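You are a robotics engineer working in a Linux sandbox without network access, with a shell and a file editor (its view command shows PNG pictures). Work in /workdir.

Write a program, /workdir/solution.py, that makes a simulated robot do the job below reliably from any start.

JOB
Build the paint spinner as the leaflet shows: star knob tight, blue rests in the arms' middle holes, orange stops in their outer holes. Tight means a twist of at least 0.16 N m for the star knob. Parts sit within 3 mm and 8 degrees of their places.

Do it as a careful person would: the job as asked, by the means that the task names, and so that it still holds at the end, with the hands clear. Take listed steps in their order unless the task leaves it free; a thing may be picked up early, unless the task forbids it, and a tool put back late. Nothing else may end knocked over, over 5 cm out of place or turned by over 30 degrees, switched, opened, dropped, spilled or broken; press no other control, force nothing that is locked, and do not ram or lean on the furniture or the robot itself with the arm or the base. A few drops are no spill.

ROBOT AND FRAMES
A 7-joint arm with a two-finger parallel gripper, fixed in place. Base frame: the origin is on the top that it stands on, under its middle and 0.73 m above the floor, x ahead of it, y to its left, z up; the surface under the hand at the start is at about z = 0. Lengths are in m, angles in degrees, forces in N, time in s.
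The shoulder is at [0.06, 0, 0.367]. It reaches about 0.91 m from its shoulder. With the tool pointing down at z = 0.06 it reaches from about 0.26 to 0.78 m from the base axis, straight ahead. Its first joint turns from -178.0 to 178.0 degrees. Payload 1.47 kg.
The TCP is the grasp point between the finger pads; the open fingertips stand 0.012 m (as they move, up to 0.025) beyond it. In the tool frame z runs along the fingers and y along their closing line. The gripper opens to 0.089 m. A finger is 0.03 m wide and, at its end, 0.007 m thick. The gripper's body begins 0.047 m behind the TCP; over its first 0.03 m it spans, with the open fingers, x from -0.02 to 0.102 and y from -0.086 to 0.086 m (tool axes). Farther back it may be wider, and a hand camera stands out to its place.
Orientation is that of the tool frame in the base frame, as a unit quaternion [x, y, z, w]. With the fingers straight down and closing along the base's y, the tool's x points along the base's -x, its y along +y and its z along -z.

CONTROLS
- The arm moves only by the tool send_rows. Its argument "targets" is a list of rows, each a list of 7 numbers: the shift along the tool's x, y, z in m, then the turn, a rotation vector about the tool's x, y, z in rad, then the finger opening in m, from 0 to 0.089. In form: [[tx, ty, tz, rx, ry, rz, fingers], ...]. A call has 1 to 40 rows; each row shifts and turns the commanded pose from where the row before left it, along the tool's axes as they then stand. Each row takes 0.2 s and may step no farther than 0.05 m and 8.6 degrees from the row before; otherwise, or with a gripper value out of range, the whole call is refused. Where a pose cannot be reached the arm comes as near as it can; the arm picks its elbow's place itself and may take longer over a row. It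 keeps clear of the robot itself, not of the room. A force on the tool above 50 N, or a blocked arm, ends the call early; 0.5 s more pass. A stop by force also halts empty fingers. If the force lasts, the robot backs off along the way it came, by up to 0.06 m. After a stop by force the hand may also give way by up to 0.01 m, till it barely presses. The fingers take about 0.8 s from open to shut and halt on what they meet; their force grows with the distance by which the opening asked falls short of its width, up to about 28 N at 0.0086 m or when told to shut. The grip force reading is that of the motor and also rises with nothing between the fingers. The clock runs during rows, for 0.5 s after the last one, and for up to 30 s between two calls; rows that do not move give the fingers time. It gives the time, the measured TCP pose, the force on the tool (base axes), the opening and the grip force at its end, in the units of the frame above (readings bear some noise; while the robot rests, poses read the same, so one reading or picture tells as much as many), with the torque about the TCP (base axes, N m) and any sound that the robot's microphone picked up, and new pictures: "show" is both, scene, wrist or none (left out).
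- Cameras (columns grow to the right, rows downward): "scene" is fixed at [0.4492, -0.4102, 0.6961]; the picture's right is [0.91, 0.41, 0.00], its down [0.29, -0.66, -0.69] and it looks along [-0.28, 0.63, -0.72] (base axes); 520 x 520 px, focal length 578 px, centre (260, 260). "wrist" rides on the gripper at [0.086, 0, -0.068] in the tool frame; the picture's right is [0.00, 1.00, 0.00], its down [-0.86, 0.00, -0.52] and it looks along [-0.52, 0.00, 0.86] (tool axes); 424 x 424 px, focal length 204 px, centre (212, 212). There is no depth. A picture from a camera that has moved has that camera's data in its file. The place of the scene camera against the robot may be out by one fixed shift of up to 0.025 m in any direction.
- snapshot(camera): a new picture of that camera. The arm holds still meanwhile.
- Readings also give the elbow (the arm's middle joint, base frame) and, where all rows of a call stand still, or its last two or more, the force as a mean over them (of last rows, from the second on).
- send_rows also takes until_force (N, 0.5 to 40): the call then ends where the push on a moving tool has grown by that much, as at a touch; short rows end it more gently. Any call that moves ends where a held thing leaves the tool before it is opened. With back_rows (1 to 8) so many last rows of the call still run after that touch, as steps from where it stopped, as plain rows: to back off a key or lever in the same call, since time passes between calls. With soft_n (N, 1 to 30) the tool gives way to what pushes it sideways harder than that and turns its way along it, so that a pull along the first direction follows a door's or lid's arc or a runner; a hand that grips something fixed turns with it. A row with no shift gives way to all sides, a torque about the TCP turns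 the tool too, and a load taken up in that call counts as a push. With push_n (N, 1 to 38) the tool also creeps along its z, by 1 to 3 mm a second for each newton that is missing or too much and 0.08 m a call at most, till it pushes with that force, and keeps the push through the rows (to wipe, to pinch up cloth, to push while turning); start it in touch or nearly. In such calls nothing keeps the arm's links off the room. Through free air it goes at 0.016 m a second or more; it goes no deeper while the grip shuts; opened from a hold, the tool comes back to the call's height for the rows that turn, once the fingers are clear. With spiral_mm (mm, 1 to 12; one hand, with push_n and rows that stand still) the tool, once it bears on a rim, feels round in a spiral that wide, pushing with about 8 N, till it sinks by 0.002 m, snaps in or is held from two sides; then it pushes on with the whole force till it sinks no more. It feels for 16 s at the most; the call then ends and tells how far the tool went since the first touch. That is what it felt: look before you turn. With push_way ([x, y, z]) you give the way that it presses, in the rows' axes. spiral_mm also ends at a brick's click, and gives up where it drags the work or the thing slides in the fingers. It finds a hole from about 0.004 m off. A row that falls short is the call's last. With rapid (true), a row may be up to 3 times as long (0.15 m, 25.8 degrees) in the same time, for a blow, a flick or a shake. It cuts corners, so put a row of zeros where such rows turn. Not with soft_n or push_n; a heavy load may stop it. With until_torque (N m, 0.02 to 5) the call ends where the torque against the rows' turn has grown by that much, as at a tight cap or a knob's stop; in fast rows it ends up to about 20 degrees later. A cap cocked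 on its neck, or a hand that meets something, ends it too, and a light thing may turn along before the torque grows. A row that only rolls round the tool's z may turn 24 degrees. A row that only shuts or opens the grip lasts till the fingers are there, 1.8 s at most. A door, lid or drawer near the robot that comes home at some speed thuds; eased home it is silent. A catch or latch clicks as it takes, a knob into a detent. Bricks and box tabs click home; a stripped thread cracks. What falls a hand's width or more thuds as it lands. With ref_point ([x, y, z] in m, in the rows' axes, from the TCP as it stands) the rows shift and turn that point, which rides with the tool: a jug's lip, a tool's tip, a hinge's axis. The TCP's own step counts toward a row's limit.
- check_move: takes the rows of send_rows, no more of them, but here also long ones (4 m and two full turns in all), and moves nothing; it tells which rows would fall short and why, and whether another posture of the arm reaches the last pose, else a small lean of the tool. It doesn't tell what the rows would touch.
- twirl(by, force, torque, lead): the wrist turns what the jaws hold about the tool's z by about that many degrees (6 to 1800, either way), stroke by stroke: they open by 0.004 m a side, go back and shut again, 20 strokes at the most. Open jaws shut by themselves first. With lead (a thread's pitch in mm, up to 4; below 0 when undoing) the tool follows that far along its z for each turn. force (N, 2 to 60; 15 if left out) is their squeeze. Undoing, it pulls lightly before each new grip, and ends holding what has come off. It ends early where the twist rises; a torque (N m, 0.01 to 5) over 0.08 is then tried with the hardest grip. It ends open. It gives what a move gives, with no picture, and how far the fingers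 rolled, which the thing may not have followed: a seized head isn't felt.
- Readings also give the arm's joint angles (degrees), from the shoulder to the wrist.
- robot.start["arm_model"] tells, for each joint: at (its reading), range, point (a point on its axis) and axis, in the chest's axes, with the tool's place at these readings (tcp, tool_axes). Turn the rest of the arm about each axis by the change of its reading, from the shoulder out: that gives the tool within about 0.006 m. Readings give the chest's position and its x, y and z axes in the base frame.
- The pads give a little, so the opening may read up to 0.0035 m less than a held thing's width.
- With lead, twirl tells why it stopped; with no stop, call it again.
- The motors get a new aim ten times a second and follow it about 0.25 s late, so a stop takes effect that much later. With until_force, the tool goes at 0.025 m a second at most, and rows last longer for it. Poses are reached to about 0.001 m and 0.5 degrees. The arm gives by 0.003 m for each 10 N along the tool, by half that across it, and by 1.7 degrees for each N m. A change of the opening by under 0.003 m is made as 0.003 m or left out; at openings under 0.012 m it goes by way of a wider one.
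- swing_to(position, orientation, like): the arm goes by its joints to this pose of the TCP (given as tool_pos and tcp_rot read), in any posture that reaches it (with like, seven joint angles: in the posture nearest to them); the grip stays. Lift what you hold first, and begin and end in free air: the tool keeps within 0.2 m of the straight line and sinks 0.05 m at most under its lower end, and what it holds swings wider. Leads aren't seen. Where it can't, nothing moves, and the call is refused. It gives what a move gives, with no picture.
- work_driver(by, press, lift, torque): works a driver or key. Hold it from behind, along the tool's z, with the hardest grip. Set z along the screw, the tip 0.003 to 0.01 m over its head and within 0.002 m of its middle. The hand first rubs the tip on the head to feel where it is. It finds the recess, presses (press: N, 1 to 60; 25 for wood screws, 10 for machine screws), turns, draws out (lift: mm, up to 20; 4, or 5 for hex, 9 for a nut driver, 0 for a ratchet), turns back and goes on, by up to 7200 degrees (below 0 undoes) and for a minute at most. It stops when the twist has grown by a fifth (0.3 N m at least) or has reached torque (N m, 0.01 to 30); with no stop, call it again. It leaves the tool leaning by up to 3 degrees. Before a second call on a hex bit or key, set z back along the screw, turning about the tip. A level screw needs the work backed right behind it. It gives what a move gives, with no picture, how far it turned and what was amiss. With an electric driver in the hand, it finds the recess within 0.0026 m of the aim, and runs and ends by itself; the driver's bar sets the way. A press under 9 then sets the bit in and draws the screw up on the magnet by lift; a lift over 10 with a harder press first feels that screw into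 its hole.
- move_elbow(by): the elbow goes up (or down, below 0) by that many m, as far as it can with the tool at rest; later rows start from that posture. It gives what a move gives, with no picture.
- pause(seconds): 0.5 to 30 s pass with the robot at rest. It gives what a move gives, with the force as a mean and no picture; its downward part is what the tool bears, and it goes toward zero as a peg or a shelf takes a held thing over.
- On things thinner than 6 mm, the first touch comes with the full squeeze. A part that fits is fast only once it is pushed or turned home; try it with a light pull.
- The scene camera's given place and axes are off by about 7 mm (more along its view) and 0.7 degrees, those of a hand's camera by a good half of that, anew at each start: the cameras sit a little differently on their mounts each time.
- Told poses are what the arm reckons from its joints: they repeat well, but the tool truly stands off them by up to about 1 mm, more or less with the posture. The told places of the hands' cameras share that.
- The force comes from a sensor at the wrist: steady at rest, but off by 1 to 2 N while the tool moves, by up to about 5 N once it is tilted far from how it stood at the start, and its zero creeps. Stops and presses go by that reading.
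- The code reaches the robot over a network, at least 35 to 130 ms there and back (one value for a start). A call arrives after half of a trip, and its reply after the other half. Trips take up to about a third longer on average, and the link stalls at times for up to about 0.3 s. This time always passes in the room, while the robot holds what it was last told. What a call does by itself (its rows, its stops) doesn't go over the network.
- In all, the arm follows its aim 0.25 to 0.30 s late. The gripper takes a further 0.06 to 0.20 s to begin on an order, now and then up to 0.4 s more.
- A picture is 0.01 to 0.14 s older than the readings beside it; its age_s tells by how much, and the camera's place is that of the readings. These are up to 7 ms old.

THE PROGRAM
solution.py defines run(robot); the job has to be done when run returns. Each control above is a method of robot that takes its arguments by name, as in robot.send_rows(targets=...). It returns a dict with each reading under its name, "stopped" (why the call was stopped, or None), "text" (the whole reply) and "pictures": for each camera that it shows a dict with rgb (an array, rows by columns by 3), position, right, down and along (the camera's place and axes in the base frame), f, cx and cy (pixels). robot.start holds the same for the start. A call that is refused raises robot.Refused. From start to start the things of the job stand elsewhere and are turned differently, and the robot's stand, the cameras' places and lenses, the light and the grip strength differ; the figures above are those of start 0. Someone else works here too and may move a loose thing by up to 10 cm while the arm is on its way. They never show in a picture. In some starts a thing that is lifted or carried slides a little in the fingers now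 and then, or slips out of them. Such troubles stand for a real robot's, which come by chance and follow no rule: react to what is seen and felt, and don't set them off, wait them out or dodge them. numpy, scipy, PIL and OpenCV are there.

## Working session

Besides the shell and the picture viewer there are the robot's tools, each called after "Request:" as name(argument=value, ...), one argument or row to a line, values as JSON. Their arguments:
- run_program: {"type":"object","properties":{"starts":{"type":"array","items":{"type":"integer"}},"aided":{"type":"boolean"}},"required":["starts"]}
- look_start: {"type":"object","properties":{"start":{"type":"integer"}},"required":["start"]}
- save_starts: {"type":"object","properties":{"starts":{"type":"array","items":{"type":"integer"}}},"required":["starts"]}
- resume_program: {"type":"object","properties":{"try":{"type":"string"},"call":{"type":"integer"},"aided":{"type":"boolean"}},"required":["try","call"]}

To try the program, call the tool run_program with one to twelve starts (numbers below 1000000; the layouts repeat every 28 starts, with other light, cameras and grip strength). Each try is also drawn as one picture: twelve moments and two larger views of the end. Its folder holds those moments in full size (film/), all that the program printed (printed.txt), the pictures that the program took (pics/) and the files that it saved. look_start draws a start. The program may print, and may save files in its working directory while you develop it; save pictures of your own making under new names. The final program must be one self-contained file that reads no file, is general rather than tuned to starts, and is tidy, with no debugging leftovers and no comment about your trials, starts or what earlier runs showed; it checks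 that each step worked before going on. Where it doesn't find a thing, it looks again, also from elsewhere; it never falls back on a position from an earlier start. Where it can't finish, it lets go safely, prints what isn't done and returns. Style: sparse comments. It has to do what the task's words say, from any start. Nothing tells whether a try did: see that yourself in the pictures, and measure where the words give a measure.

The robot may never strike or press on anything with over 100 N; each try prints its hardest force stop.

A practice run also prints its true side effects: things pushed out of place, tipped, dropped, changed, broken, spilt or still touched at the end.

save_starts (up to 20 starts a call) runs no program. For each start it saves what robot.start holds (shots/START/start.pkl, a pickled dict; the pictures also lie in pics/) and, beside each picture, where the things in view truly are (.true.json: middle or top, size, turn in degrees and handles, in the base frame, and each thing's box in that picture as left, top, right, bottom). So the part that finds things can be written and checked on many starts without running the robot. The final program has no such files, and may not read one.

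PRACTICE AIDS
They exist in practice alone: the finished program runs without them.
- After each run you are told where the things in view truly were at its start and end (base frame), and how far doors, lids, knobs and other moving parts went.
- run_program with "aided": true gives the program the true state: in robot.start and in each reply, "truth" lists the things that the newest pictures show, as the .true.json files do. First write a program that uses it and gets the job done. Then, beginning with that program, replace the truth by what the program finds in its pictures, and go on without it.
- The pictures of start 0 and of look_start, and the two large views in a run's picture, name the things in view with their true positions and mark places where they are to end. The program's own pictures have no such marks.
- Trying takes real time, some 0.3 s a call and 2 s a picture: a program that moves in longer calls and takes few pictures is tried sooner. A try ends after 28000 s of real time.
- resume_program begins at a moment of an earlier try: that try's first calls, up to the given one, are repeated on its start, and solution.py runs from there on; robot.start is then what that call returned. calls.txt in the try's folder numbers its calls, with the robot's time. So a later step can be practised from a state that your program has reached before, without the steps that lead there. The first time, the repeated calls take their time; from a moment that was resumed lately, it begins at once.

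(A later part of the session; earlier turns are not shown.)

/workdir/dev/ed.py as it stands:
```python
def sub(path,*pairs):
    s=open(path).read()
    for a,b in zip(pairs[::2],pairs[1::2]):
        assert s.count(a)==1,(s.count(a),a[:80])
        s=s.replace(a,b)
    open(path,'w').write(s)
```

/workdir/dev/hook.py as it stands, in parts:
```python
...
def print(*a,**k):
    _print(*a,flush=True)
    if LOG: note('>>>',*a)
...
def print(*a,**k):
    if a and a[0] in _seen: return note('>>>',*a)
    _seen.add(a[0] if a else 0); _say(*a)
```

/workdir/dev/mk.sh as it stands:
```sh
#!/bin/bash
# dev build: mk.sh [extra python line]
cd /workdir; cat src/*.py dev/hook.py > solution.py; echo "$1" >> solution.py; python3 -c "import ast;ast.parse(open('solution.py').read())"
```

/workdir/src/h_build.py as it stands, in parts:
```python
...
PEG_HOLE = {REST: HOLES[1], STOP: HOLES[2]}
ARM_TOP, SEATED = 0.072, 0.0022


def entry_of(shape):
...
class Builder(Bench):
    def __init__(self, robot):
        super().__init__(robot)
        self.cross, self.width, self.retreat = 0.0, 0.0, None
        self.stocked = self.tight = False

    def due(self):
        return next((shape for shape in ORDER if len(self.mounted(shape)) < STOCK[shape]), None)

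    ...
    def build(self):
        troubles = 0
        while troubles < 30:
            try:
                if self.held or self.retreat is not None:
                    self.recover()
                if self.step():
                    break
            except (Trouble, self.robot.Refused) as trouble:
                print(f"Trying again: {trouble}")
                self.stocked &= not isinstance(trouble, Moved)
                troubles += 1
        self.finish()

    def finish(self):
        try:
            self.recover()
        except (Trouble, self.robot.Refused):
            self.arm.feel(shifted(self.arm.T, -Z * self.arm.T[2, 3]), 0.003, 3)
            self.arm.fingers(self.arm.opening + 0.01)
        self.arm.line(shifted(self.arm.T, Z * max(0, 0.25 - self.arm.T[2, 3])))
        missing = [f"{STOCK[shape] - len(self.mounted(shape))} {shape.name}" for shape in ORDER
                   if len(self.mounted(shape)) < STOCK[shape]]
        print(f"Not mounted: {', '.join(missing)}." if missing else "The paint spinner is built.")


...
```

```bash
cd /workdir; python3 - <<'E'
import glob,re,collections
c=collections.Counter(); ex=[]
for f in sorted(glob.glob('runs/0[345]*_start*/log.txt')):
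    L=open(f).read().split('\n')
    for i,l in enumerate(L):
        m=re.search(r'grasp (.*?) tool az (\S+) lean (\S+) side (\S+) grip \[(.*?)\].* w (\S+)',l)
        if not m: continue
        slip=False
        for k in L[i+1:]:
            if 'MOUNTED' in k or ' grasp ' in k or 'put down' in k or 'turned' in k: break
            if 'left the tool' in k or 'slipped' in k: slip=True
        key=(m[1], abs(int(float(m[4])))>=6 if m[1]=='arm' else '')
        c[key,slip]+=1
        if slip: ex.append((f.split('/')[1],l[:120]))
for k in sorted(c,key=str): print(k,c[k])
for e in ex: print(*e)
E
```

```text
(('arm', False), False) 228
(('arm', False), True) 6
(('arm', True), False) 19
(('arm', True), True) 1
(('bearing', ''), False) 91
(('bearing', ''), True) 1
(('blue rest', ''), False) 329
(('blue rest', ''), True) 1
(('foot', ''), False) 64
(('hub', ''), False) 96
(('hub', ''), True) 1
(('orange stop', ''), False) 307
(('orange stop', ''), True) 4
(('star knob', ''), False) 104
032_start41 [570 941s]  grasp arm tool az 120 lean -0 side 0 grip [44.9  0.  18.3] pitch 180.0 w 0.028
043_start89 [112 206s]  grasp hub tool az 84 lean -0 side -0 grip [ 0.7  0.  25.6] pitch -0.0 w 0.0559
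043_start89 [224 372s]  grasp arm tool az 31 lean -0 side 0 grip [45.2 -0.  13.5] pitch 180.0 w 0.0281
043_start89 [490 892s]  grasp orange stop tool az -3 lean 0 side 0 grip [ 0.  -0.  49.2] pitch -0.0 w 0.0156
043_start89 [664 1132s]  grasp orange stop tool az 77 lean 30 side 0 grip [28.   0.  41.4] pitch -60.0 w 0.0156
043_start90 [73 130s]  grasp bearing tool az 86 lean -0 side 0 grip [-0.5  0.  26.7] pitch 0.0 w 0.0336
048_start101 [186 276s]  grasp arm tool az 45 lean -0 side -0 grip [45.1  0.  13.1] pitch 180.0 w 0.028
048_start104 [119 194s]  grasp arm tool az -0 lean -8 side 0 grip [45.6  0.  23.6] pitch -8.0 w 0.0279
048_start110 [284 484s]  grasp arm tool az 10 lean 0 side -0 grip [45.2  0.  13.3] pitch 180.0 w 0.0281
048_start99 [466 782s]  grasp orange stop tool az 9 lean -0 side -0 grip [ 0.2  0.  44.6] pitch 0.0 w 0.016
049_start118 [310 579s]  grasp blue rest tool az -1 lean -0 side 0 grip [ 0.1 -0.  39.7] pitch -0.0 w 0.0215
049_start121 [154 257s]  grasp arm tool az -129 lean 1 side 0 grip [-44.6   0.   27. ] pitch -0.0 w 0.0305
049_start121 [510 909s]  grasp orange stop tool az -5 lean 0 side 0 grip [ 0.3 -0.  48.6] pitch -0.0 w 0.0155
051_start126 [148 231s]  grasp arm tool az 45 lean -0 side -8 grip [45.4  0.  29.1] pitch -0.0 w 0.0289
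```

```bash
cd /workdir; cp -r src src_051; python3 - <<'E'
exec(open('dev/ed.py').read())
sub('src/h_build.py',
'''        self.stocked = self.tight = False

    def due''','''        self.stocked = self.tight = False
        self.setbacks = (Trouble, robot.Refused, LookupError, ValueError)

    def due''',
'''        troubles = 0
        while troubles < 30:
            try:''','''        for _ in range(MOST_STEPS):
            try:''',
'''            except (Trouble, self.robot.Refused) as trouble:
                print(f"Trying again: {trouble}")
                self.stocked &= not isinstance(trouble, Moved)
                troubles += 1
''','''            except self.setbacks as setback:
                print(f"Trying again: {setback}")
                self.stocked &= type(setback) is Trouble or isinstance(setback, self.robot.Refused)
''',
'''        except (Trouble, self.robot.Refused):
            self.arm.feel''','''        except self.setbacks:
            self.arm.feel''',
'''ARM_TOP, SEATED = 0.072, 0.0022
''','''ARM_TOP, SEATED = 0.072, 0.0022
MOST_STEPS = 48
''')
E
diff -r src_051 src; cat src/*.py > solution.py; python3 -c "import ast;ast.parse(open('solution.py').read())"; awk 'length>120' solution.py | wc -l; wc -l solution.py; grep -n "open(\|pickle\|truth\|import " solution.py; grep -n "#" solution.py | grep -v "\-\-\-\-"
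python3 - <<'E'
import ast,re,collections
s=open('/workdir/solution.py').read(); t=ast.parse(s)
names=[n.name for n in ast.walk(t) if isinstance(n,(ast.FunctionDef,ast.ClassDef))]
for n in t.body:
    if isinstance(n,ast.Assign):
        names+=[x.id for g in n.targets for x in ast.walk(g) if isinstance(x,ast.Name)]
print('unused:',[n for n in set(names) if len(re.findall(r'\b'+n+r'\b',s))<2])
E
```

```text
diff -r src_051/h_build.py src/h_build.py
5a6
> MOST_STEPS = 48
23a25
>         self.setbacks = (Trouble, robot.Refused, LookupError, ValueError)
644,645c646
<         troubles = 0
<         while troubles < 30:
---
>         for _ in range(MOST_STEPS):
651,654c652,654
<             except (Trouble, self.robot.Refused) as trouble:
<                 print(f"Trying again: {trouble}")
<                 self.stocked &= not isinstance(trouble, Moved)
<                 troubles += 1
---
>             except self.setbacks as setback:
>                 print(f"Trying again: {setback}")
>                 self.stocked &= type(setback) is Trouble or isinstance(setback, self.robot.Refused)
660c660
<         except (Trouble, self.robot.Refused):
---
>         except self.setbacks:
0
2209 solution.py
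6:import heapq
7:import itertools
9:import cv2
10:import numpy as np
11:from scipy.spatial import ConvexHull
12:from scipy.spatial.transform import Rotation
537:SEAT = {BEARING: 0.026, HUB: 0.036, ARM: 0.058, KNOB: 0.073, REST: 0.06, STOP: 0.06}  # the underside's height, mounted
546:# hue from and to, saturation at which a colour begins and is full, brightness under which it fades
680:        inside = (likeness("bluish", rgb) if colour == "blue" else like)[:, :-4]  # blur pales blue
845:    if shape in (HUB, BEARING):  # rolled onto its rim
904:    if shape is ARM:  # its long sides and some of its holes also match farther along, and on its other face
922:    return best, score * min(1, witnesses / 2)  # slivers and single views prove little
1096:UNSEEN = [box((-2, -2, 0), (2, 2, 0.275))]  # the room that is kept for things not yet found
1342:        if scores[0] < 0.25:  # a held arm all but hides the hub
1611:        if thing.shape is ARM:  # the closing fingers roll it into line
1651:        if shape is ARM:  # held across its thickness, it is let go leaning and falls flat
1657:        if thing is self.held and shape is not ARM:  # failing all else, with the tool straight down
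1863:                self.put_down(self.resting_places(thing))  # it is caught by its edges
unused: ['run']grep: warning: stray \ before -
grep: warning: stray \ before -
grep: warning: stray \ before -
```

Request:
run_program(
  starts=[132,133,134,135,136,137,138,139,140,141,142,143],
  aided=false,
)

```text
start 132: the program ran to its end; ended at 925 s after 521 calls; force stops 0; side effects: none; picture: runs/052_start132/film.png
truly, at the start (base frame, m): spinner foot middle [0.29, -0.43, 0.043], turned -90.0 degrees; thrust bearing middle [0.192, -0.221, 0.013], turned -91.0 degrees; spinner hub middle [0.289, -0.224, 0.024], turned 163.0 degrees; spinner arm middle [0.284, -0.096, 0.015], turned -1.0 degrees; spinner arm middle [0.283, -0.152, 0.015], turned -1.0 degrees; blue canvas rest middle [0.175, -0.581, 0.011], turned -162.0 degrees; blue canvas rest middle [0.246, -0.62, 0.027], turned -90.0 degrees; blue canvas rest middle [0.304, -0.713, 0.017], turned 112.0 degrees; blue canvas rest middle [0.378, -0.702, 0.017], turned -66.0 degrees; orange canvas stop middle [0.198, -0.67, 0.034], turned -90.0 degrees; orange canvas stop middle [0.246, -0.67, 0.034], turned -90.0 degrees; orange canvas stop middle [0.294, -0.67, 0.034], turned -90.0 degrees; orange canvas stop middle [0.378, -0.659, 0.024], turned -157.0 degrees; star knob middle [0.377, -0.299, 0.012], turned -108.0 degrees; peg board middle [0.27, -0.645, 0.011], turned -90.0 degrees; spinner leaflet middle [0.576, -0.431, 0.133], turned -98.0 degrees
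truly, at the end (base frame, m): spinner foot middle [0.29, -0.43, 0.043], turned -90.0 degrees; spinner hub middle [0.289, -0.43, 0.052], turned -180.0 degrees; spinner arm middle [0.29, -0.43, 0.065], turned -90.0 degrees; spinner arm middle [0.29, -0.43, 0.065], turned 0.0 degrees; blue canvas rest middle [0.21, -0.43, 0.077], turned 42.0 degrees; blue canvas rest middle [0.289, -0.351, 0.077], turned -110.0 degrees; blue canvas rest middle [0.29, -0.51, 0.077], turned 118.0 degrees; blue canvas rest middle [0.369, -0.43, 0.077], turned 8.0 degrees; orange canvas stop middle [0.29, -0.54, 0.084], turned -146.0 degrees; orange canvas stop middle [0.29, -0.32, 0.084], turned -155.0 degrees; orange canvas stop middle [0.18, -0.43, 0.084], turned -58.0 degrees; orange canvas stop middle [0.4, -0.43, 0.084], turned -154.0 degrees; star knob middle [0.29, -0.43, 0.085], turned -117.0 degrees; spinner parts board middle [0.283, -0.164, 0.004], turned -91.0 degrees; peg board middle [0.271, -0.644, 0.011], turned -90.0 degrees; spinner leaflet middle [0.576, -0.431, 0.133], turned -98.0 degrees
Trying again: the blue rest is not where it was
Trying again: no loose blue rest is to be seen
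The paint spinner is built.

start 133: the program ran to its end; ended at 981 s after 610 calls; force stops 0; side effects: none; picture: runs/052_start133/film.png
truly, at the start (base frame, m): spinner foot middle [0.226, 0.184, 0.043], turned -45.0 degrees; thrust bearing middle [0.038, 0.245, 0.013], turned -39.0 degrees; spinner hub middle [0.087, 0.309, 0.024], turned -39.0 degrees; spinner arm middle [0.008, 0.417, 0.015], turned 50.0 degrees; spinner arm middle [0.041, 0.359, 0.015], turned 51.0 degrees; blue canvas rest middle [0.299, -0.02, 0.027], turned -43.0 degrees; blue canvas rest middle [0.332, 0.015, 0.027], turned -43.0 degrees; blue canvas rest middle [0.365, 0.05, 0.027], turned -43.0 degrees; blue canvas rest middle [0.469, 0.026, 0.017], turned -92.0 degrees; orange canvas stop middle [0.335, -0.055, 0.034], turned -43.0 degrees; orange canvas stop middle [0.368, -0.02, 0.034], turned -43.0 degrees; orange canvas stop middle [0.401, 0.015, 0.034], turned -43.0 degrees; orange canvas stop middle [0.434, 0.05, 0.034], turned -43.0 degrees; star knob middle [0.164, 0.429, 0.02], turned 173.0 degrees; peg board middle [0.366, 0.015, 0.011], turned -43.0 degrees; red tea towel middle [0.56, -0.097, 0.019], its own corners [[0.561, -0.046, 0.001], [0.475, -0.085, 0.024], [0.479, -0.14, 0.003], [0.655, -0.185, 0.001]], 33% lying open
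truly, at the end (base frame, m): spinner foot middle [0.267, 0.203, 0.043], turned -45.0 degrees; spinner hub middle [0.266, 0.203, 0.052], turned -34.0 degrees; spinner arm middle [0.266, 0.203, 0.065], turned -34.0 degrees; spinner arm middle [0.266, 0.203, 0.065], turned 56.0 degrees; blue canvas rest middle [0.332, 0.158, 0.077], turned -74.0 degrees; blue canvas rest middle [0.2, 0.248, 0.077], turned 104.0 degrees; blue canvas rest middle [0.221, 0.137, 0.077], turned 31.0 degrees; blue canvas rest middle [0.311, 0.269, 0.077], turned -156.0 degrees; orange canvas stop middle [0.357, 0.141, 0.084], turned -81.0 degrees; orange canvas stop middle [0.176, 0.265, 0.084], turned 100.0 degrees; orange canvas stop middle [0.204, 0.111, 0.084], turned -11.0 degrees; orange canvas stop middle [0.328, 0.293, 0.084], turned 12.0 degrees; star knob middle [0.267, 0.203, 0.085], turned 140.0 degrees; spinner leaflet middle [0.441, 0.353, 0.133], turned -44.0 degrees; peg board middle [0.366, 0.015, 0.011], turned -43.0 degrees; spinner parts board middle [0.05, 0.352, 0.004], turned -39.0 degrees
Trying again: the fingers missed the foot
Trying again: the foot is not where it was
The paint spinner is built.

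start 134: the program ran to its end; ended at 1022 s after 614 calls; force stops 0; side effects: none; picture: runs/052_start134/film.png
truly, at the start (base frame, m): spinner foot middle [0.226, 0.184, 0.043], turned -45.0 degrees; spinner hub middle [0.098, 0.307, 0.024], turned -21.0 degrees; spinner arm middle [-0.001, 0.403, 0.015], turned 42.0 degrees; spinner arm middle [0.037, 0.361, 0.015], turned 42.0 degrees; blue canvas rest middle [0.252, 0.0, 0.017], turned 43.0 degrees; blue canvas rest middle [0.395, -0.046, 0.017], turned 145.0 degrees; blue canvas rest middle [0.363, 0.052, 0.027], turned -45.0 degrees; blue canvas rest middle [0.403, 0.143, 0.017], turned -46.0 degrees; orange canvas stop middle [0.304, -0.086, 0.01], turned -57.0 degrees; orange canvas stop middle [0.365, -0.017, 0.034], turned -45.0 degrees; orange canvas stop middle [0.399, 0.017, 0.034], turned -45.0 degrees; orange canvas stop middle [0.433, 0.051, 0.034], turned -45.0 degrees; star knob middle [0.183, 0.369, 0.02], turned -51.0 degrees; spinner leaflet middle [0.349, 0.449, 0.133], turned -42.0 degrees; peg board middle [0.364, 0.018, 0.011], turned -45.0 degrees; red tea towel middle [0.56, -0.097, 0.019], its own corners [[0.561, -0.046, 0.001], [0.475, -0.085, 0.024], [0.479, -0.14, 0.003], [0.655, -0.185, 0.001]], 33% lying open
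truly, at the end (base frame, m): spinner foot middle [0.248, 0.223, 0.043], turned -45.0 degrees; spinner hub middle [0.249, 0.223, 0.052], turned -21.0 degrees; spinner arm middle [0.249, 0.223, 0.065], turned 68.0 degrees; spinner arm middle [0.249, 0.223, 0.065], turned -22.0 degrees; blue canvas rest middle [0.22, 0.149, 0.077], turned 94.0 degrees; blue canvas rest middle [0.278, 0.297, 0.077], turned -86.0 degrees; blue canvas rest middle [0.323, 0.193, 0.077], turned -62.0 degrees; blue canvas rest middle [0.175, 0.253, 0.077], turned -64.0 degrees; orange canvas stop middle [0.351, 0.181, 0.084], turned -72.0 degrees; orange canvas stop middle [0.289, 0.325, 0.084], turned 26.0 degrees; orange canvas stop middle [0.147, 0.265, 0.084], turned 153.0 degrees; orange canvas stop middle [0.209, 0.121, 0.084], turned 19.0 degrees; star knob middle [0.248, 0.223, 0.085], turned -68.0 degrees; spinner parts board middle [0.045, 0.352, 0.004], turned -48.0 degrees; spinner leaflet middle [0.349, 0.449, 0.133], turned -42.0 degrees; peg board middle [0.364, 0.018, 0.011], turned -45.0 degrees
Trying again: the arm stopped on its way: the held thing left the tool; the commanded pose is now the measured one
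Trying again: the arm stopped on its way: the held thing left the tool; the commanded pose is now the measured one
The paint spinner is built.

start 135: the program ran to its end; ended at 889 s after 520 calls; force stops 0; side effects: none; picture: runs/052_start135/film.png
truly, at the start (base frame, m): spinner foot middle [0.226, 0.184, 0.043], turned -45.0 degrees; thrust bearing middle [0.107, 0.296, 0.013], turned 42.0 degrees; spinner hub middle [0.215, 0.427, 0.022], turned -27.0 degrees; spinner arm middle [0.014, 0.453, 0.013], turned -135.0 degrees; spinner arm middle [0.059, 0.373, 0.015], turned 45.0 degrees; blue canvas rest middle [0.261, -0.031, 0.017], turned -79.0 degrees; blue canvas rest middle [0.33, 0.018, 0.027], turned -45.0 degrees; blue canvas rest middle [0.461, 0.042, 0.025], turned 130.0 degrees; blue canvas rest middle [0.432, 0.102, 0.017], turned 155.0 degrees; orange canvas stop middle [0.331, -0.051, 0.034], turned -45.0 degrees; orange canvas stop middle [0.365, -0.017, 0.034], turned -45.0 degrees; orange canvas stop middle [0.399, 0.017, 0.034], turned -45.0 degrees; orange canvas stop middle [0.372, 0.12, 0.024], turned -168.0 degrees; star knob middle [0.163, 0.381, 0.02], turned -45.0 degrees; red tea towel middle [0.56, -0.097, 0.019], its own corners [[0.561, -0.046, 0.001], [0.475, -0.085, 0.024], [0.479, -0.14, 0.003], [0.655, -0.185, 0.001]], 33% lying open; peg board middle [0.364, 0.018, 0.011], turned -45.0 degrees
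truly, at the end (base frame, m): spinner foot middle [0.247, 0.222, 0.043], turned -45.0 degrees; spinner hub middle [0.247, 0.221, 0.052], turned 159.0 degrees; spinner arm middle [0.247, 0.221, 0.065], turned 69.0 degrees; spinner arm middle [0.247, 0.221, 0.065], turned -21.0 degrees; blue canvas rest middle [0.218, 0.147, 0.077], turned -51.0 degrees; blue canvas rest middle [0.173, 0.25, 0.077], turned -49.0 degrees; blue canvas rest middle [0.276, 0.296, 0.077], turned -148.0 degrees; blue canvas rest middle [0.322, 0.192, 0.077], turned 89.0 degrees; orange canvas stop middle [0.287, 0.324, 0.084], turned 27.0 degrees; orange canvas stop middle [0.349, 0.182, 0.084], turned -63.0 degrees; orange canvas stop middle [0.145, 0.261, 0.084], turned 116.0 degrees; orange canvas stop middle [0.208, 0.119, 0.084], turned -85.0 degrees; star knob middle [0.247, 0.222, 0.085], turned -68.0 degrees; spinner leaflet middle [0.458, 0.395, 0.133], turned -45.0 degrees; spinner parts board middle [0.067, 0.364, 0.004], turned -45.0 degrees; peg board middle [0.364, 0.018, 0.011], turned -45.0 degrees
The paint spinner is built.

start 136: the program ran to its end; ended at 859 s after 509 calls; force stops 0; side effects: none; picture: runs/052_start136/film.png
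truly, at the start (base frame, m): spinner foot middle [0.226, 0.184, 0.043], turned -45.0 degrees; thrust bearing middle [0.038, 0.253, 0.013], turned -41.0 degrees; spinner hub middle [0.109, 0.299, 0.024], turned -58.0 degrees; spinner arm middle [0.002, 0.403, 0.015], turned 49.0 degrees; spinner arm middle [0.044, 0.367, 0.015], turned 49.0 degrees; blue canvas rest middle [0.356, -0.076, 0.017], turned 54.0 degrees; blue canvas rest middle [0.33, 0.018, 0.027], turned -45.0 degrees; blue canvas rest middle [0.363, 0.052, 0.027], turned -45.0 degrees; blue canvas rest middle [0.42, 0.102, 0.025], turned 44.0 degrees; orange canvas stop middle [0.331, -0.051, 0.034], turned -45.0 degrees; orange canvas stop middle [0.365, -0.017, 0.034], turned -45.0 degrees; orange canvas stop middle [0.399, 0.017, 0.034], turned -45.0 degrees; orange canvas stop middle [0.38, 0.13, 0.024], turned -18.0 degrees; star knob middle [0.242, 0.386, 0.012], turned -91.0 degrees; red tea towel middle [0.56, -0.097, 0.019], its own corners [[0.561, -0.046, 0.001], [0.475, -0.085, 0.024], [0.479, -0.14, 0.003], [0.655, -0.185, 0.001]], 33% lying open; peg board middle [0.364, 0.018, 0.011], turned -45.0 degrees
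truly, at the end (base frame, m): spinner foot middle [0.247, 0.219, 0.043], turned -45.0 degrees; spinner hub middle [0.247, 0.22, 0.052], turned -116.0 degrees; spinner arm middle [0.247, 0.219, 0.065], turned 64.0 degrees; spinner arm middle [0.247, 0.219, 0.065], turned -26.0 degrees; blue canvas rest middle [0.319, 0.184, 0.077], turned 128.0 degrees; blue canvas rest middle [0.282, 0.291, 0.077], turned 29.0 degrees; blue canvas rest middle [0.175, 0.255, 0.077], turned 109.0 degrees; blue canvas rest middle [0.212, 0.148, 0.077], turned 79.0 degrees; orange canvas stop middle [0.295, 0.317, 0.084], turned 26.0 degrees; orange canvas stop middle [0.346, 0.17, 0.084], turned -65.0 degrees; orange canvas stop middle [0.149, 0.268, 0.084], turned 101.0 degrees; orange canvas stop middle [0.199, 0.121, 0.084], turned 58.0 degrees; star knob middle [0.247, 0.219, 0.085], turned -129.0 degrees; spinner leaflet middle [0.419, 0.424, 0.133], turned -46.0 degrees; peg board middle [0.364, 0.018, 0.011], turned -45.0 degrees; spinner parts board middle [0.053, 0.359, 0.004], turned -41.0 degrees
Trying again: the arm stopped on its way: the held thing left the tool; the commanded pose is now the measured one
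The paint spinner is built.

start 137: the program ran to its end; ended at 859 s after 518 calls; force stops 0; side effects: none; picture: runs/052_start137/film.png
truly, at the start (base frame, m): spinner foot middle [0.226, 0.184, 0.043], turned -45.0 degrees; thrust bearing middle [0.017, 0.275, 0.013], turned -47.0 degrees; spinner hub middle [0.073, 0.332, 0.024], turned -47.0 degrees; spinner arm middle [-0.004, 0.428, 0.015], turned 43.0 degrees; spinner arm middle [0.034, 0.387, 0.015], turned 43.0 degrees; blue canvas rest middle [0.243, -0.015, 0.017], turned 142.0 degrees; blue canvas rest middle [0.33, 0.018, 0.027], turned -45.0 degrees; blue canvas rest middle [0.363, 0.052, 0.027], turned -45.0 degrees; blue canvas rest middle [0.397, 0.086, 0.027], turned -45.0 degrees; orange canvas stop middle [0.331, -0.051, 0.034], turned -45.0 degrees; orange canvas stop middle [0.365, -0.017, 0.034], turned -45.0 degrees; orange canvas stop middle [0.399, 0.017, 0.034], turned -45.0 degrees; orange canvas stop middle [0.433, 0.051, 0.034], turned -45.0 degrees; star knob middle [0.17, 0.433, 0.02], turned 115.0 degrees; spinner leaflet middle [0.391, 0.471, 0.133], turned -45.0 degrees; peg board middle [0.364, 0.018, 0.011], turned -45.0 degrees
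truly, at the end (base frame, m): spinner foot middle [0.255, 0.212, 0.043], turned -46.0 degrees; spinner hub middle [0.254, 0.212, 0.052], turned -122.0 degrees; spinner arm middle [0.255, 0.213, 0.065], turned 58.0 degrees; spinner arm middle [0.254, 0.212, 0.065], turned -32.0 degrees; blue canvas rest middle [0.322, 0.17, 0.077], turned 84.0 degrees; blue canvas rest middle [0.297, 0.28, 0.077], turned 21.0 degrees; blue canvas rest middle [0.186, 0.255, 0.077], turned 104.0 degrees; blue canvas rest middle [0.212, 0.145, 0.077], turned -71.0 degrees; orange canvas stop middle [0.313, 0.306, 0.084], turned 22.0 degrees; orange canvas stop middle [0.348, 0.154, 0.084], turned -75.0 degrees; orange canvas stop middle [0.162, 0.271, 0.084], turned 107.0 degrees; orange canvas stop middle [0.196, 0.12, 0.084], turned 1.0 degrees; star knob middle [0.255, 0.212, 0.085], turned 96.0 degrees; peg board middle [0.364, 0.018, 0.011], turned -45.0 degrees; spinner leaflet middle [0.391, 0.471, 0.133], turned -45.0 degrees; red tea towel middle [0.56, -0.097, 0.019], its own corners [[0.561, -0.046, 0.001], [0.475, -0.085, 0.024], [0.479, -0.14, 0.003], [0.655, -0.185, 0.001]], 33% lying open
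The paint spinner is built.

start 138: the program ran to its end; ended at 1121 s after 703 calls; force stops 0; side effects: none; picture: runs/052_start138/film.png
truly, at the start (base frame, m): spinner foot middle [0.226, 0.184, 0.043], turned -45.0 degrees; thrust bearing middle [0.021, 0.276, 0.013], turned -48.0 degrees; spinner hub middle [0.093, 0.313, 0.024], turned -50.0 degrees; spinner arm middle [0.021, 0.413, 0.015], turned 40.0 degrees; spinner arm middle [0.057, 0.371, 0.015], turned 40.0 degrees; blue canvas rest middle [0.314, -0.094, 0.017], turned 99.0 degrees; blue canvas rest middle [0.331, 0.013, 0.027], turned -42.0 degrees; blue canvas rest middle [0.436, 0.001, 0.017], turned -50.0 degrees; blue canvas rest middle [0.395, 0.084, 0.027], turned -42.0 degrees; orange canvas stop middle [0.336, -0.056, 0.034], turned -42.0 degrees; orange canvas stop middle [0.368, -0.02, 0.034], turned -42.0 degrees; orange canvas stop middle [0.4, 0.015, 0.034], turned -42.0 degrees; orange canvas stop middle [0.456, 0.109, 0.008], turned 132.0 degrees; star knob middle [0.177, 0.339, 0.02], turned 132.0 degrees; red tea towel middle [0.56, -0.097, 0.019], its own corners [[0.561, -0.046, 0.001], [0.475, -0.085, 0.024], [0.479, -0.14, 0.003], [0.655, -0.185, 0.001]], 33% lying open; peg board middle [0.366, 0.014, 0.011], turned -42.0 degrees
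truly, at the end (base frame, m): spinner foot middle [0.225, 0.223, 0.043], turned -45.0 degrees; spinner hub middle [0.226, 0.223, 0.052], turned -112.0 degrees; spinner arm middle [0.225, 0.223, 0.065], turned 157.0 degrees; spinner arm middle [0.225, 0.223, 0.065], turned 67.0 degrees; blue canvas rest middle [0.256, 0.297, 0.077], turned 132.0 degrees; blue canvas rest middle [0.152, 0.254, 0.077], turned 60.0 degrees; blue canvas rest middle [0.299, 0.193, 0.077], turned 166.0 degrees; blue canvas rest middle [0.195, 0.149, 0.077], turned 16.0 degrees; orange canvas stop middle [0.268, 0.324, 0.084], turned 22.0 degrees; orange canvas stop middle [0.183, 0.122, 0.084], turned -9.0 degrees; orange canvas stop middle [0.123, 0.266, 0.084], turned 117.0 degrees; orange canvas stop middle [0.327, 0.181, 0.084], turned -49.0 degrees; star knob middle [0.225, 0.223, 0.085], turned 166.0 degrees; peg board middle [0.366, 0.014, 0.011], turned -42.0 degrees; spinner leaflet middle [0.509, 0.278, 0.133], turned -48.0 degrees; spinner parts board middle [0.065, 0.362, 0.004], turned -50.0 degrees
Trying again: the fingers missed the foot
Trying again: the fingers missed the foot
Trying again: the fingers missed the foot
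Trying again: the fingers missed the foot
Trying again: the arm stopped on its way: the held thing left the tool; the commanded pose is now the measured one
The paint spinner is built.

start 139: the program ran to its end; ended at 907 s after 508 calls; force stops 0; side effects: none; picture: runs/052_start139/film.png
truly, at the start (base frame, m): spinner foot middle [0.226, 0.184, 0.043], turned -45.0 degrees; spinner hub middle [0.116, 0.289, 0.024], turned 128.0 degrees; spinner arm middle [0.028, 0.426, 0.015], turned 48.0 degrees; spinner arm middle [0.051, 0.36, 0.015], turned 43.0 degrees; blue canvas rest middle [0.241, -0.025, 0.017], turned -110.0 degrees; blue canvas rest middle [0.394, -0.047, 0.017], turned 131.0 degrees; blue canvas rest middle [0.363, 0.052, 0.027], turned -45.0 degrees; blue canvas rest middle [0.399, 0.147, 0.017], turned 111.0 degrees; orange canvas stop middle [0.331, -0.051, 0.034], turned -45.0 degrees; orange canvas stop middle [0.365, -0.017, 0.034], turned -45.0 degrees; orange canvas stop middle [0.399, 0.017, 0.034], turned -45.0 degrees; orange canvas stop middle [0.433, 0.051, 0.034], turned -45.0 degrees; star knob middle [0.183, 0.396, 0.02], turned 86.0 degrees; spinner leaflet middle [0.383, 0.457, 0.133], turned -44.0 degrees; peg board middle [0.364, 0.018, 0.011], turned -45.0 degrees
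truly, at the end (base frame, m): spinner foot middle [0.242, 0.222, 0.043], turned -46.0 degrees; spinner hub middle [0.242, 0.222, 0.052], turned 65.0 degrees; spinner arm middle [0.242, 0.222, 0.065], turned 65.0 degrees; spinner arm middle [0.242, 0.222, 0.065], turned -25.0 degrees; blue canvas rest middle [0.209, 0.15, 0.077], turned -9.0 degrees; blue canvas rest middle [0.276, 0.295, 0.077], turned -112.0 degrees; blue canvas rest middle [0.314, 0.189, 0.077], turned -70.0 degrees; blue canvas rest middle [0.169, 0.256, 0.077], turned -92.0 degrees; orange canvas stop middle [0.288, 0.322, 0.084], turned 29.0 degrees; orange canvas stop middle [0.341, 0.176, 0.084], turned -71.0 degrees; orange canvas stop middle [0.142, 0.269, 0.084], turned 103.0 degrees; orange canvas stop middle [0.196, 0.123, 0.084], turned 11.0 degrees; star knob middle [0.242, 0.222, 0.085], turned 67.0 degrees; spinner parts board middle [0.059, 0.352, 0.004], turned -47.0 degrees; spinner leaflet middle [0.383, 0.457, 0.133], turned -44.0 degrees; peg board middle [0.364, 0.018, 0.011], turned -45.0 degrees
The paint spinner is built.

start 140: the program ran to its end; ended at 809 s after 472 calls; force stops 0; side effects: none; picture: runs/052_start140/film.png
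truly, at the start (base frame, m): spinner foot middle [0.226, 0.184, 0.043], turned -45.0 degrees; thrust bearing middle [0.057, 0.261, 0.013], turned -34.0 degrees; spinner hub middle [0.124, 0.365, 0.024], turned 102.0 degrees; spinner arm middle [0.004, 0.406, 0.015], turned 56.0 degrees; spinner arm middle [0.05, 0.375, 0.015], turned 56.0 degrees; blue canvas rest middle [0.354, -0.089, 0.017], turned 137.0 degrees; blue canvas rest middle [0.33, 0.018, 0.027], turned -45.0 degrees; blue canvas rest middle [0.363, 0.052, 0.027], turned -45.0 degrees; blue canvas rest middle [0.482, 0.064, 0.017], turned -54.0 degrees; orange canvas stop middle [0.331, -0.051, 0.034], turned -45.0 degrees; orange canvas stop middle [0.365, -0.017, 0.034], turned -45.0 degrees; orange canvas stop middle [0.399, 0.017, 0.034], turned -45.0 degrees; orange canvas stop middle [0.445, 0.091, 0.024], turned -88.0 degrees; star knob middle [0.229, 0.385, 0.012], turned 83.0 degrees; red tea towel middle [0.56, -0.097, 0.019], its own corners [[0.561, -0.046, 0.001], [0.475, -0.085, 0.024], [0.479, -0.14, 0.003], [0.655, -0.185, 0.001]], 33% lying open; peg board middle [0.364, 0.018, 0.011], turned -45.0 degrees
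truly, at the end (base frame, m): spinner foot middle [0.258, 0.216, 0.043], turned -45.0 degrees; spinner hub middle [0.258, 0.216, 0.052], turned 60.0 degrees; spinner arm middle [0.258, 0.216, 0.065], turned 59.0 degrees; spinner arm middle [0.258, 0.216, 0.065], turned -31.0 degrees; blue canvas rest middle [0.299, 0.285, 0.077], turned -123.0 degrees; blue canvas rest middle [0.189, 0.256, 0.077], turned 110.0 degrees; blue canvas rest middle [0.217, 0.147, 0.077], turned 30.0 degrees; blue canvas rest middle [0.326, 0.175, 0.077], turned -82.0 degrees; orange canvas stop middle [0.314, 0.311, 0.084], turned 13.0 degrees; orange canvas stop middle [0.352, 0.16, 0.084], turned -72.0 degrees; orange canvas stop middle [0.163, 0.272, 0.084], turned 95.0 degrees; orange canvas stop middle [0.202, 0.122, 0.084], turned -67.0 degrees; star knob middle [0.258, 0.216, 0.085], turned 35.0 degrees; spinner leaflet middle [0.433, 0.4, 0.133], turned -44.0 degrees; spinner parts board middle [0.06, 0.368, 0.004], turned -34.0 degrees; peg board middle [0.364, 0.018, 0.011], turned -45.0 degrees
The paint spinner is built.

start 141: the program ran to its end; ended at 847 s after 483 calls; force stops 0; side effects: none; picture: runs/052_start141/film.png
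truly, at the start (base frame, m): spinner foot middle [0.226, 0.184, 0.043], turned -45.0 degrees; spinner hub middle [0.079, 0.328, 0.024], turned -41.0 degrees; spinner arm middle [-0.008, 0.416, 0.015], turned 49.0 degrees; spinner arm middle [0.035, 0.379, 0.015], turned 49.0 degrees; blue canvas rest middle [0.303, -0.011, 0.027], turned -44.0 degrees; blue canvas rest middle [0.336, 0.023, 0.027], turned -44.0 degrees; blue canvas rest middle [0.37, 0.058, 0.027], turned -44.0 degrees; blue canvas rest middle [0.383, 0.126, 0.017], turned -47.0 degrees; orange canvas stop middle [0.339, -0.046, 0.034], turned -44.0 degrees; orange canvas stop middle [0.372, -0.012, 0.034], turned -44.0 degrees; orange canvas stop middle [0.406, 0.023, 0.034], turned -44.0 degrees; orange canvas stop middle [0.439, 0.057, 0.034], turned -44.0 degrees; star knob middle [0.162, 0.409, 0.02], turned 4.0 degrees; peg board middle [0.371, 0.023, 0.011], turned -44.0 degrees; spinner leaflet middle [0.466, 0.337, 0.133], turned -42.0 degrees; red tea towel middle [0.56, -0.097, 0.019], its own corners [[0.561, -0.046, 0.001], [0.475, -0.085, 0.024], [0.479, -0.14, 0.003], [0.655, -0.185, 0.001]], 33% lying open
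truly, at the end (base frame, m): spinner foot middle [0.247, 0.221, 0.043], turned -47.0 degrees; spinner hub middle [0.248, 0.221, 0.052], turned -113.0 degrees; spinner arm middle [0.248, 0.221, 0.065], turned 67.0 degrees; spinner arm middle [0.247, 0.221, 0.065], turned -23.0 degrees; blue canvas rest middle [0.279, 0.294, 0.077], turned 33.0 degrees; blue canvas rest middle [0.321, 0.19, 0.077], turned -57.0 degrees; blue canvas rest middle [0.174, 0.252, 0.077], turned 113.0 degrees; blue canvas rest middle [0.217, 0.148, 0.077], turned 52.0 degrees; orange canvas stop middle [0.29, 0.322, 0.084], turned 18.0 degrees; orange canvas stop middle [0.349, 0.178, 0.084], turned -61.0 degrees; orange canvas stop middle [0.146, 0.263, 0.084], turned 105.0 degrees; orange canvas stop middle [0.205, 0.12, 0.084], turned 9.0 degrees; star knob middle [0.247, 0.221, 0.085], turned -27.0 degrees; peg board middle [0.371, 0.023, 0.011], turned -44.0 degrees; spinner parts board middle [0.044, 0.371, 0.004], turned -41.0 degrees; spinner leaflet middle [0.466, 0.337, 0.133], turned -42.0 degrees
The paint spinner is built.

start 142: the program ran to its end; ended at 890 s after 526 calls; force stops 0; side effects: none; picture: runs/052_start142/film.png
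truly, at the start (base frame, m): spinner foot middle [0.226, 0.184, 0.043], turned -45.0 degrees; thrust bearing middle [0.023, 0.27, 0.013], turned -55.0 degrees; spinner hub middle [0.111, 0.316, 0.024], turned -22.0 degrees; spinner arm middle [0.024, 0.425, 0.015], turned 35.0 degrees; spinner arm middle [0.056, 0.379, 0.015], turned 35.0 degrees; blue canvas rest middle [0.252, -0.025, 0.017], turned 80.0 degrees; blue canvas rest middle [0.33, 0.018, 0.027], turned -45.0 degrees; blue canvas rest middle [0.363, 0.052, 0.027], turned -45.0 degrees; blue canvas rest middle [0.361, 0.108, 0.017], turned 159.0 degrees; orange canvas stop middle [0.331, -0.051, 0.034], turned -45.0 degrees; orange canvas stop middle [0.365, -0.017, 0.034], turned -45.0 degrees; orange canvas stop middle [0.399, 0.017, 0.034], turned -45.0 degrees; orange canvas stop middle [0.457, 0.11, 0.008], turned 135.0 degrees; star knob middle [0.216, 0.376, 0.02], turned -70.0 degrees; spinner leaflet middle [0.385, 0.43, 0.133], turned -46.0 degrees; spinner parts board middle [0.063, 0.369, 0.004], turned -55.0 degrees
truly, at the end (base frame, m): spinner foot middle [0.246, 0.221, 0.043], turned -45.0 degrees; spinner hub middle [0.246, 0.221, 0.052], turned -25.0 degrees; spinner arm middle [0.246, 0.22, 0.065], turned -25.0 degrees; spinner arm middle [0.246, 0.221, 0.065], turned 65.0 degrees; blue canvas rest middle [0.213, 0.149, 0.077], turned 116.0 degrees; blue canvas rest middle [0.28, 0.293, 0.077], turned 31.0 degrees; blue canvas rest middle [0.319, 0.187, 0.077], turned -64.0 degrees; blue canvas rest middle [0.174, 0.254, 0.077], turned -4.0 degrees; orange canvas stop middle [0.294, 0.32, 0.084], turned 24.0 degrees; orange canvas stop middle [0.147, 0.267, 0.084], turned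 111.0 degrees; orange canvas stop middle [0.199, 0.122, 0.084], turned 17.0 degrees; orange canvas stop middle [0.346, 0.174, 0.084], turned 59.0 degrees; star knob middle [0.246, 0.221, 0.085], turned -98.0 degrees; peg board middle [0.364, 0.018, 0.011], turned -45.0 degrees; spinner parts board middle [0.063, 0.369, 0.004], turned -55.0 degrees; spinner leaflet middle [0.385, 0.43, 0.133], turned -46.0 degrees
The paint spinner is built.

start 143: the program ran to its end; ended at 1025 s after 634 calls; force stops 0; side effects: none; picture: runs/052_start143/film.png
truly, at the start (base frame, m): spinner foot middle [0.29, -0.43, 0.043], turned -90.0 degrees; thrust bearing middle [0.217, -0.221, 0.013], turned -94.0 degrees; spinner hub middle [0.297, -0.224, 0.024], turned -94.0 degrees; spinner arm middle [0.316, -0.102, 0.015], turned -4.0 degrees; spinner arm middle [0.312, -0.158, 0.015], turned -4.0 degrees; blue canvas rest middle [0.087, -0.602, 0.011], turned 84.0 degrees; blue canvas rest middle [0.25, -0.609, 0.027], turned -97.0 degrees; blue canvas rest middle [0.298, -0.615, 0.027], turned -97.0 degrees; blue canvas rest middle [0.346, -0.621, 0.027], turned -97.0 degrees; orange canvas stop middle [0.196, -0.653, 0.034], turned -97.0 degrees; orange canvas stop middle [0.244, -0.659, 0.034], turned -97.0 degrees; orange canvas stop middle [0.292, -0.665, 0.034], turned -97.0 degrees; orange canvas stop middle [0.408, -0.615, 0.008], turned -92.0 degrees; star knob middle [0.404, -0.268, 0.02], turned 59.0 degrees; spinner leaflet middle [0.581, -0.348, 0.133], turned -87.0 degrees; spinner parts board middle [0.311, -0.17, 0.004], turned -94.0 degrees
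truly, at the end (base frame, m): spinner foot middle [0.29, -0.43, 0.043], turned -90.0 degrees; spinner hub middle [0.29, -0.43, 0.052], turned -90.0 degrees; spinner arm middle [0.29, -0.43, 0.065], turned -90.0 degrees; spinner arm middle [0.29, -0.43, 0.065], turned -1.0 degrees; blue canvas rest middle [0.289, -0.51, 0.077], turned -176.0 degrees; blue canvas rest middle [0.211, -0.429, 0.077], turned 144.0 degrees; blue canvas rest middle [0.37, -0.431, 0.077], turned -29.0 degrees; blue canvas rest middle [0.291, -0.35, 0.077], turned -119.0 degrees; orange canvas stop middle [0.291, -0.32, 0.084], turned -115.0 degrees; orange canvas stop middle [0.18, -0.429, 0.084], turned -3.0 degrees; orange canvas stop middle [0.4, -0.431, 0.084], turned -62.0 degrees; orange canvas stop middle [0.289, -0.539, 0.084], turned -33.0 degrees; star knob middle [0.29, -0.43, 0.085], turned 33.0 degrees; peg board middle [0.271, -0.637, 0.011], turned -97.0 degrees; spinner leaflet middle [0.581, -0.348, 0.133], turned -87.0 degrees; spinner parts board middle [0.311, -0.17, 0.004], turned -94.0 degrees
Trying again: the arm stopped on its way: the held thing left the tool; the commanded pose is now the measured one
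Trying again: the blue rest is not where it was
The paint spinner is built.
```

```bash
cd /workdir; ls runs/052_start138 runs/052_start138/pics | head -30; sed -n 1,140p runs/052_start138/calls.txt | cut -c1-170
```

```text
runs/052_start138:
calls.txt
film
film.png
pics
printed.txt
solution.py

runs/052_start138/pics:
000_scene.json
000_scene.png
000_wrist.json
000_wrist.png
003_wrist.json
003_wrist.png
006_wrist.json
006_wrist.png
008_wrist.json
008_wrist.png
010_wrist.json
010_wrist.png
012_wrist.json
012_wrist.png
015_wrist.json
015_wrist.png
017_wrist.json
017_wrist.png
020_wrist.json
020_wrist.png
022_wrist.json
1 1.0 s send_rows
2 4.4 s swing_to
3 4.5 s snapshot
4 6.1 s swing_to
5 6.2 s snapshot
6 7.8 s swing_to
7 7.8 s snapshot
8 9.4 s swing_to
9 9.5 s snapshot
10 10.9 s swing_to
11 11.0 s snapshot
12 12.6 s swing_to
13 12.7 s snapshot
14 14.2 s swing_to
15 14.3 s snapshot
16 32.2 s swing_to
17 32.3 s snapshot
18 35.6 s swing_to
19 35.6 s snapshot
20 38.2 s swing_to
21 38.3 s snapshot
22 43.3 s swing_to
23 43.5 s snapshot
24 46.8 s swing_to
25 46.9 s snapshot
26 48.7 s swing_to
27 48.8 s snapshot
28 53.4 s swing_to
29 53.5 s snapshot
30 56.7 s swing_to
31 56.8 s snapshot
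32 74.7 s swing_to
33 74.7 s snapshot
34 78.0 s swing_to
35 78.0 s snapshot
36 79.9 s send_rows
37 81.7 s swing_to
38 81.7 s check_move
39 81.8 s snapshot
40 84.3 s send_rows
41 88.1 s send_rows
42 89.0 s send_rows
43 90.0 s send_rows
44 91.2 s send_rows
45 92.5 s send_rows
46 94.9 s send_rows
47 95.9 s send_rows
48 97.5 s pause
49 99.2 s swing_to
50 99.2 s snapshot
51 102.4 s swing_to
52 102.5 s snapshot
53 103.9 s swing_to
54 104.0 s snapshot
55 107.2 s swing_to
56 107.2 s snapshot
57 108.3 s send_rows
58 109.6 s swing_to
59 109.7 s check_move
60 109.8 s snapshot
61 112.3 s send_rows
62 116.1 s send_rows
63 117.2 s send_rows
64 118.4 s send_rows
65 119.6 s send_rows
66 122.1 s send_rows
67 123.1 s send_rows
68 124.7 s pause
69 126.4 s swing_to
70 126.5 s snapshot
71 129.2 s swing_to
72 130.3 s swing_to
73 130.4 s snapshot
74 132.0 s send_rows
75 133.3 s swing_to
76 133.4 s check_move
77 133.5 s snapshot
78 135.7 s send_rows
79 137.2 s send_rows
80 138.0 s send_rows
81 138.8 s send_rows
82 139.7 s send_rows
83 140.5 s send_rows
84 141.6 s send_rows
85 142.8 s send_rows
86 144.0 s send_rows
87 145.1 s send_rows
88 146.6 s swing_to
89 146.7 s check_move
90 149.1 s send_rows
91 149.2 s snapshot
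92 151.2 s send_rows
93 152.0 s send_rows
94 152.8 s send_rows
95 153.7 s send_rows
96 154.5 s send_rows
97 157.9 s send_rows
98 161.4 s send_rows
99 163.0 s send_rows
100 164.3 s send_rows
101 166.9 s send_rows
102 167.9 s send_rows
103 169.1 s swing_to
104 169.2 s snapshot
105 170.4 s swing_to
106 174.3 s swing_to
107 174.4 s snapshot
108 175.7 s swing_to
109 175.7 s snapshot
110 179.0 s swing_to
111 179.1 s snapshot
112 180.5 s send_rows
113 182.0 s swing_to
114 182.1 s check_move
115 182.2 s snapshot
116 184.4 s send_rows
117 188.2 s send_rows
118 189.1 s send_rows
119 189.9 s send_rows
120 190.8 s send_rows
121 191.6 s send_rows
122 192.6 s send_rows
123 193.8 s send_rows
124 195.1 s send_rows
125 197.5 s send_rows
126 198.6 s send_rows
127 200.1 s pause
128 201.4 s swing_to
129 201.5 s snapshot
130 204.6 s swing_to
131 204.6 s snapshot
132 205.7 s send_rows
133 208.6 s swing_to
134 208.7 s check_move
135 208.8 s snapshot
136 211.2 s send_rows
137 215.1 s send_rows
138 215.9 s send_rows
139 216.8 s send_rows
140 217.6 s send_rows
```

View /workdir/runs/052_start138/film.png

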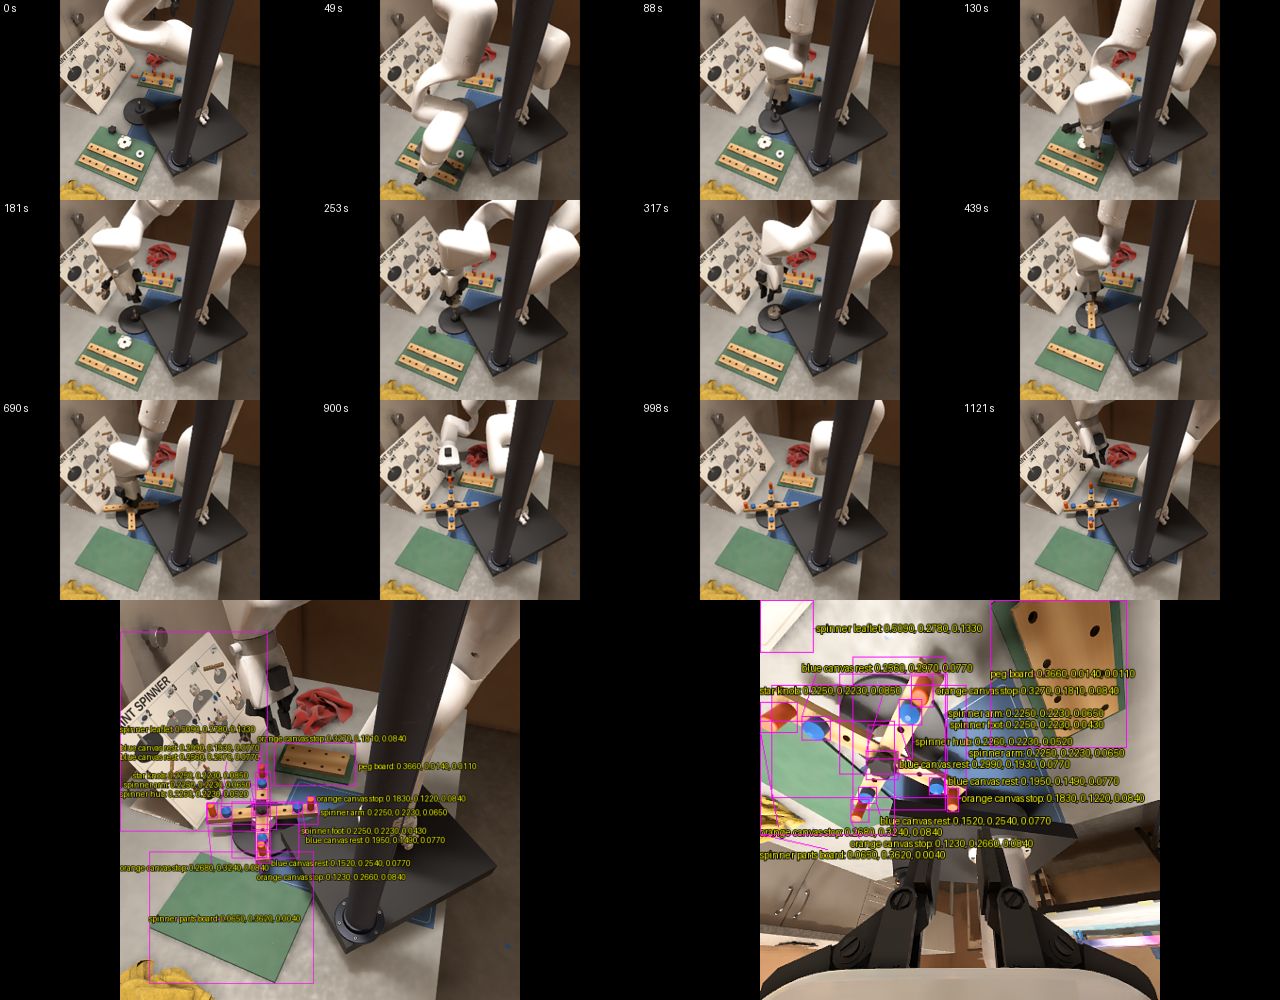

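```bash
cd /workdir; cp solution.py solution_052.py; dev/mk.sh "STOP_AT=40; VERBOSE=True"; sed -n 80,130p dev/hook.py
```

```text
    for k,v in d.items():
        if k=='things':
            b.things=[Thing(SHAPES[n],T) for n,T,*_ in v]
            for t,(n,T,base,home,tries,*sure) in zip(b.things,v): t.base,t.home,t.tries,t.sure=None if base is None else b.things[base],home,tries,(sure or [True])[0]
        elif k in('leaflet','cloths'): setattr(b,k,UNSEEN if v is None else [Solid(*s) for s in v])
        else: setattr(b,k,v)
DROPS={}; RNG=np.random.default_rng(1)
_hover=Builder.hover
def drop(b):
    name=b.held.shape.name
    access=b.seat_access(b.held,b.grip[None],-0.0005)
    if cheapest(0,access) is not None:
        access.cost+=RNG.uniform(0,30,access.cost.shape)*(name in SCATTER)
        route=b.arm.route(access.q[access.best(0)],0.025) or b.arm.route(access.q[access.best(0)],0.012)
        if route:
            path=np.concatenate([np.linspace(p,q,int(5+100*norm(tool_pose(p[None])[0,:3,3]-tool_pose(q[None])[0,:3,3]))) for p,q in zip([b.arm.q]+route,route)]); k=int(RNG.uniform(DROP_FROM,1)*(len(path)-1))
            b.arm.travel(path[k]); rest=tool_pose(path[-1:])[0][:3,3]-b.arm.T[:3,3]
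            goal=shifted(b.arm.T,unit(rest)*min(norm(rest),0.06))@pose(turn=RNG.normal(size=3)*(0.1,0.05,0.1))
            b.arm.order=min(OPEN,b.arm.opening+0.012); b.arm.line(goal,0.02); say(b,'DROPPED',name,b.arm.T[:3,3]*1000)
            b.arm.line(shifted(b.arm.T,Z*0.03)); b.arm.fingers(0)
            raise Trouble('test drop')
SCATTER=(); DROP_FROM=0.1
def hover(b):
    name=b.held.shape.name
    if DROPS.get(name,0)>0 and RNG.random()<0.7+0.3*(STOCK[b.held.shape]==1):
        DROPS[name]-=1; drop(b)
    return _hover(b)
Builder.hover=hover
RESUME=TWEAK=None; STOP_AT=1000; SEED=0
def run(robot):
    global LOG; LOG=open('log.txt','w')
    p=Proxy(robot); global RNG; RNG=np.random.default_rng(int(robot.start['pictures']['wrist']['rgb'].sum()) if robot.start.get('pictures') else SEED)
    if RESUME:
        old=pickle.load(open(f'/workdir/runs/{RESUME[0]}/rec.pkl','rb'))
        last=[r for n,k,r in old['log'][:RESUME[1]] if isinstance(r,dict) and 'tool_pos' in r][-1]
        p.start={**last,'pictures':old['start']['pictures']}; p.n=RESUME[1]; p.log=old['log'][:p.n]
    b=Builder(p)
    if RESUME: restore(b,old['states'][RESUME[1]]); b.arm.order=b.arm.opening
    if TWEAK: TWEAK(b)
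    try: b.build()
    except KeyboardInterrupt: pass
    finally:
        pickle.dump(dict(start=dict(p.start),log=p.log,states=STATES),open('rec.pkl','wb'))
        print('END calls',p.n,'pictures',sum(n=='snapshot' for n,_,_ in p.log))
_seen=set(); _say=print
def print(*a,**k):
    if a and a[0] in _seen: return note('>>>',*a)
    _seen.add(a[0] if a else 0); _say(*a)
```

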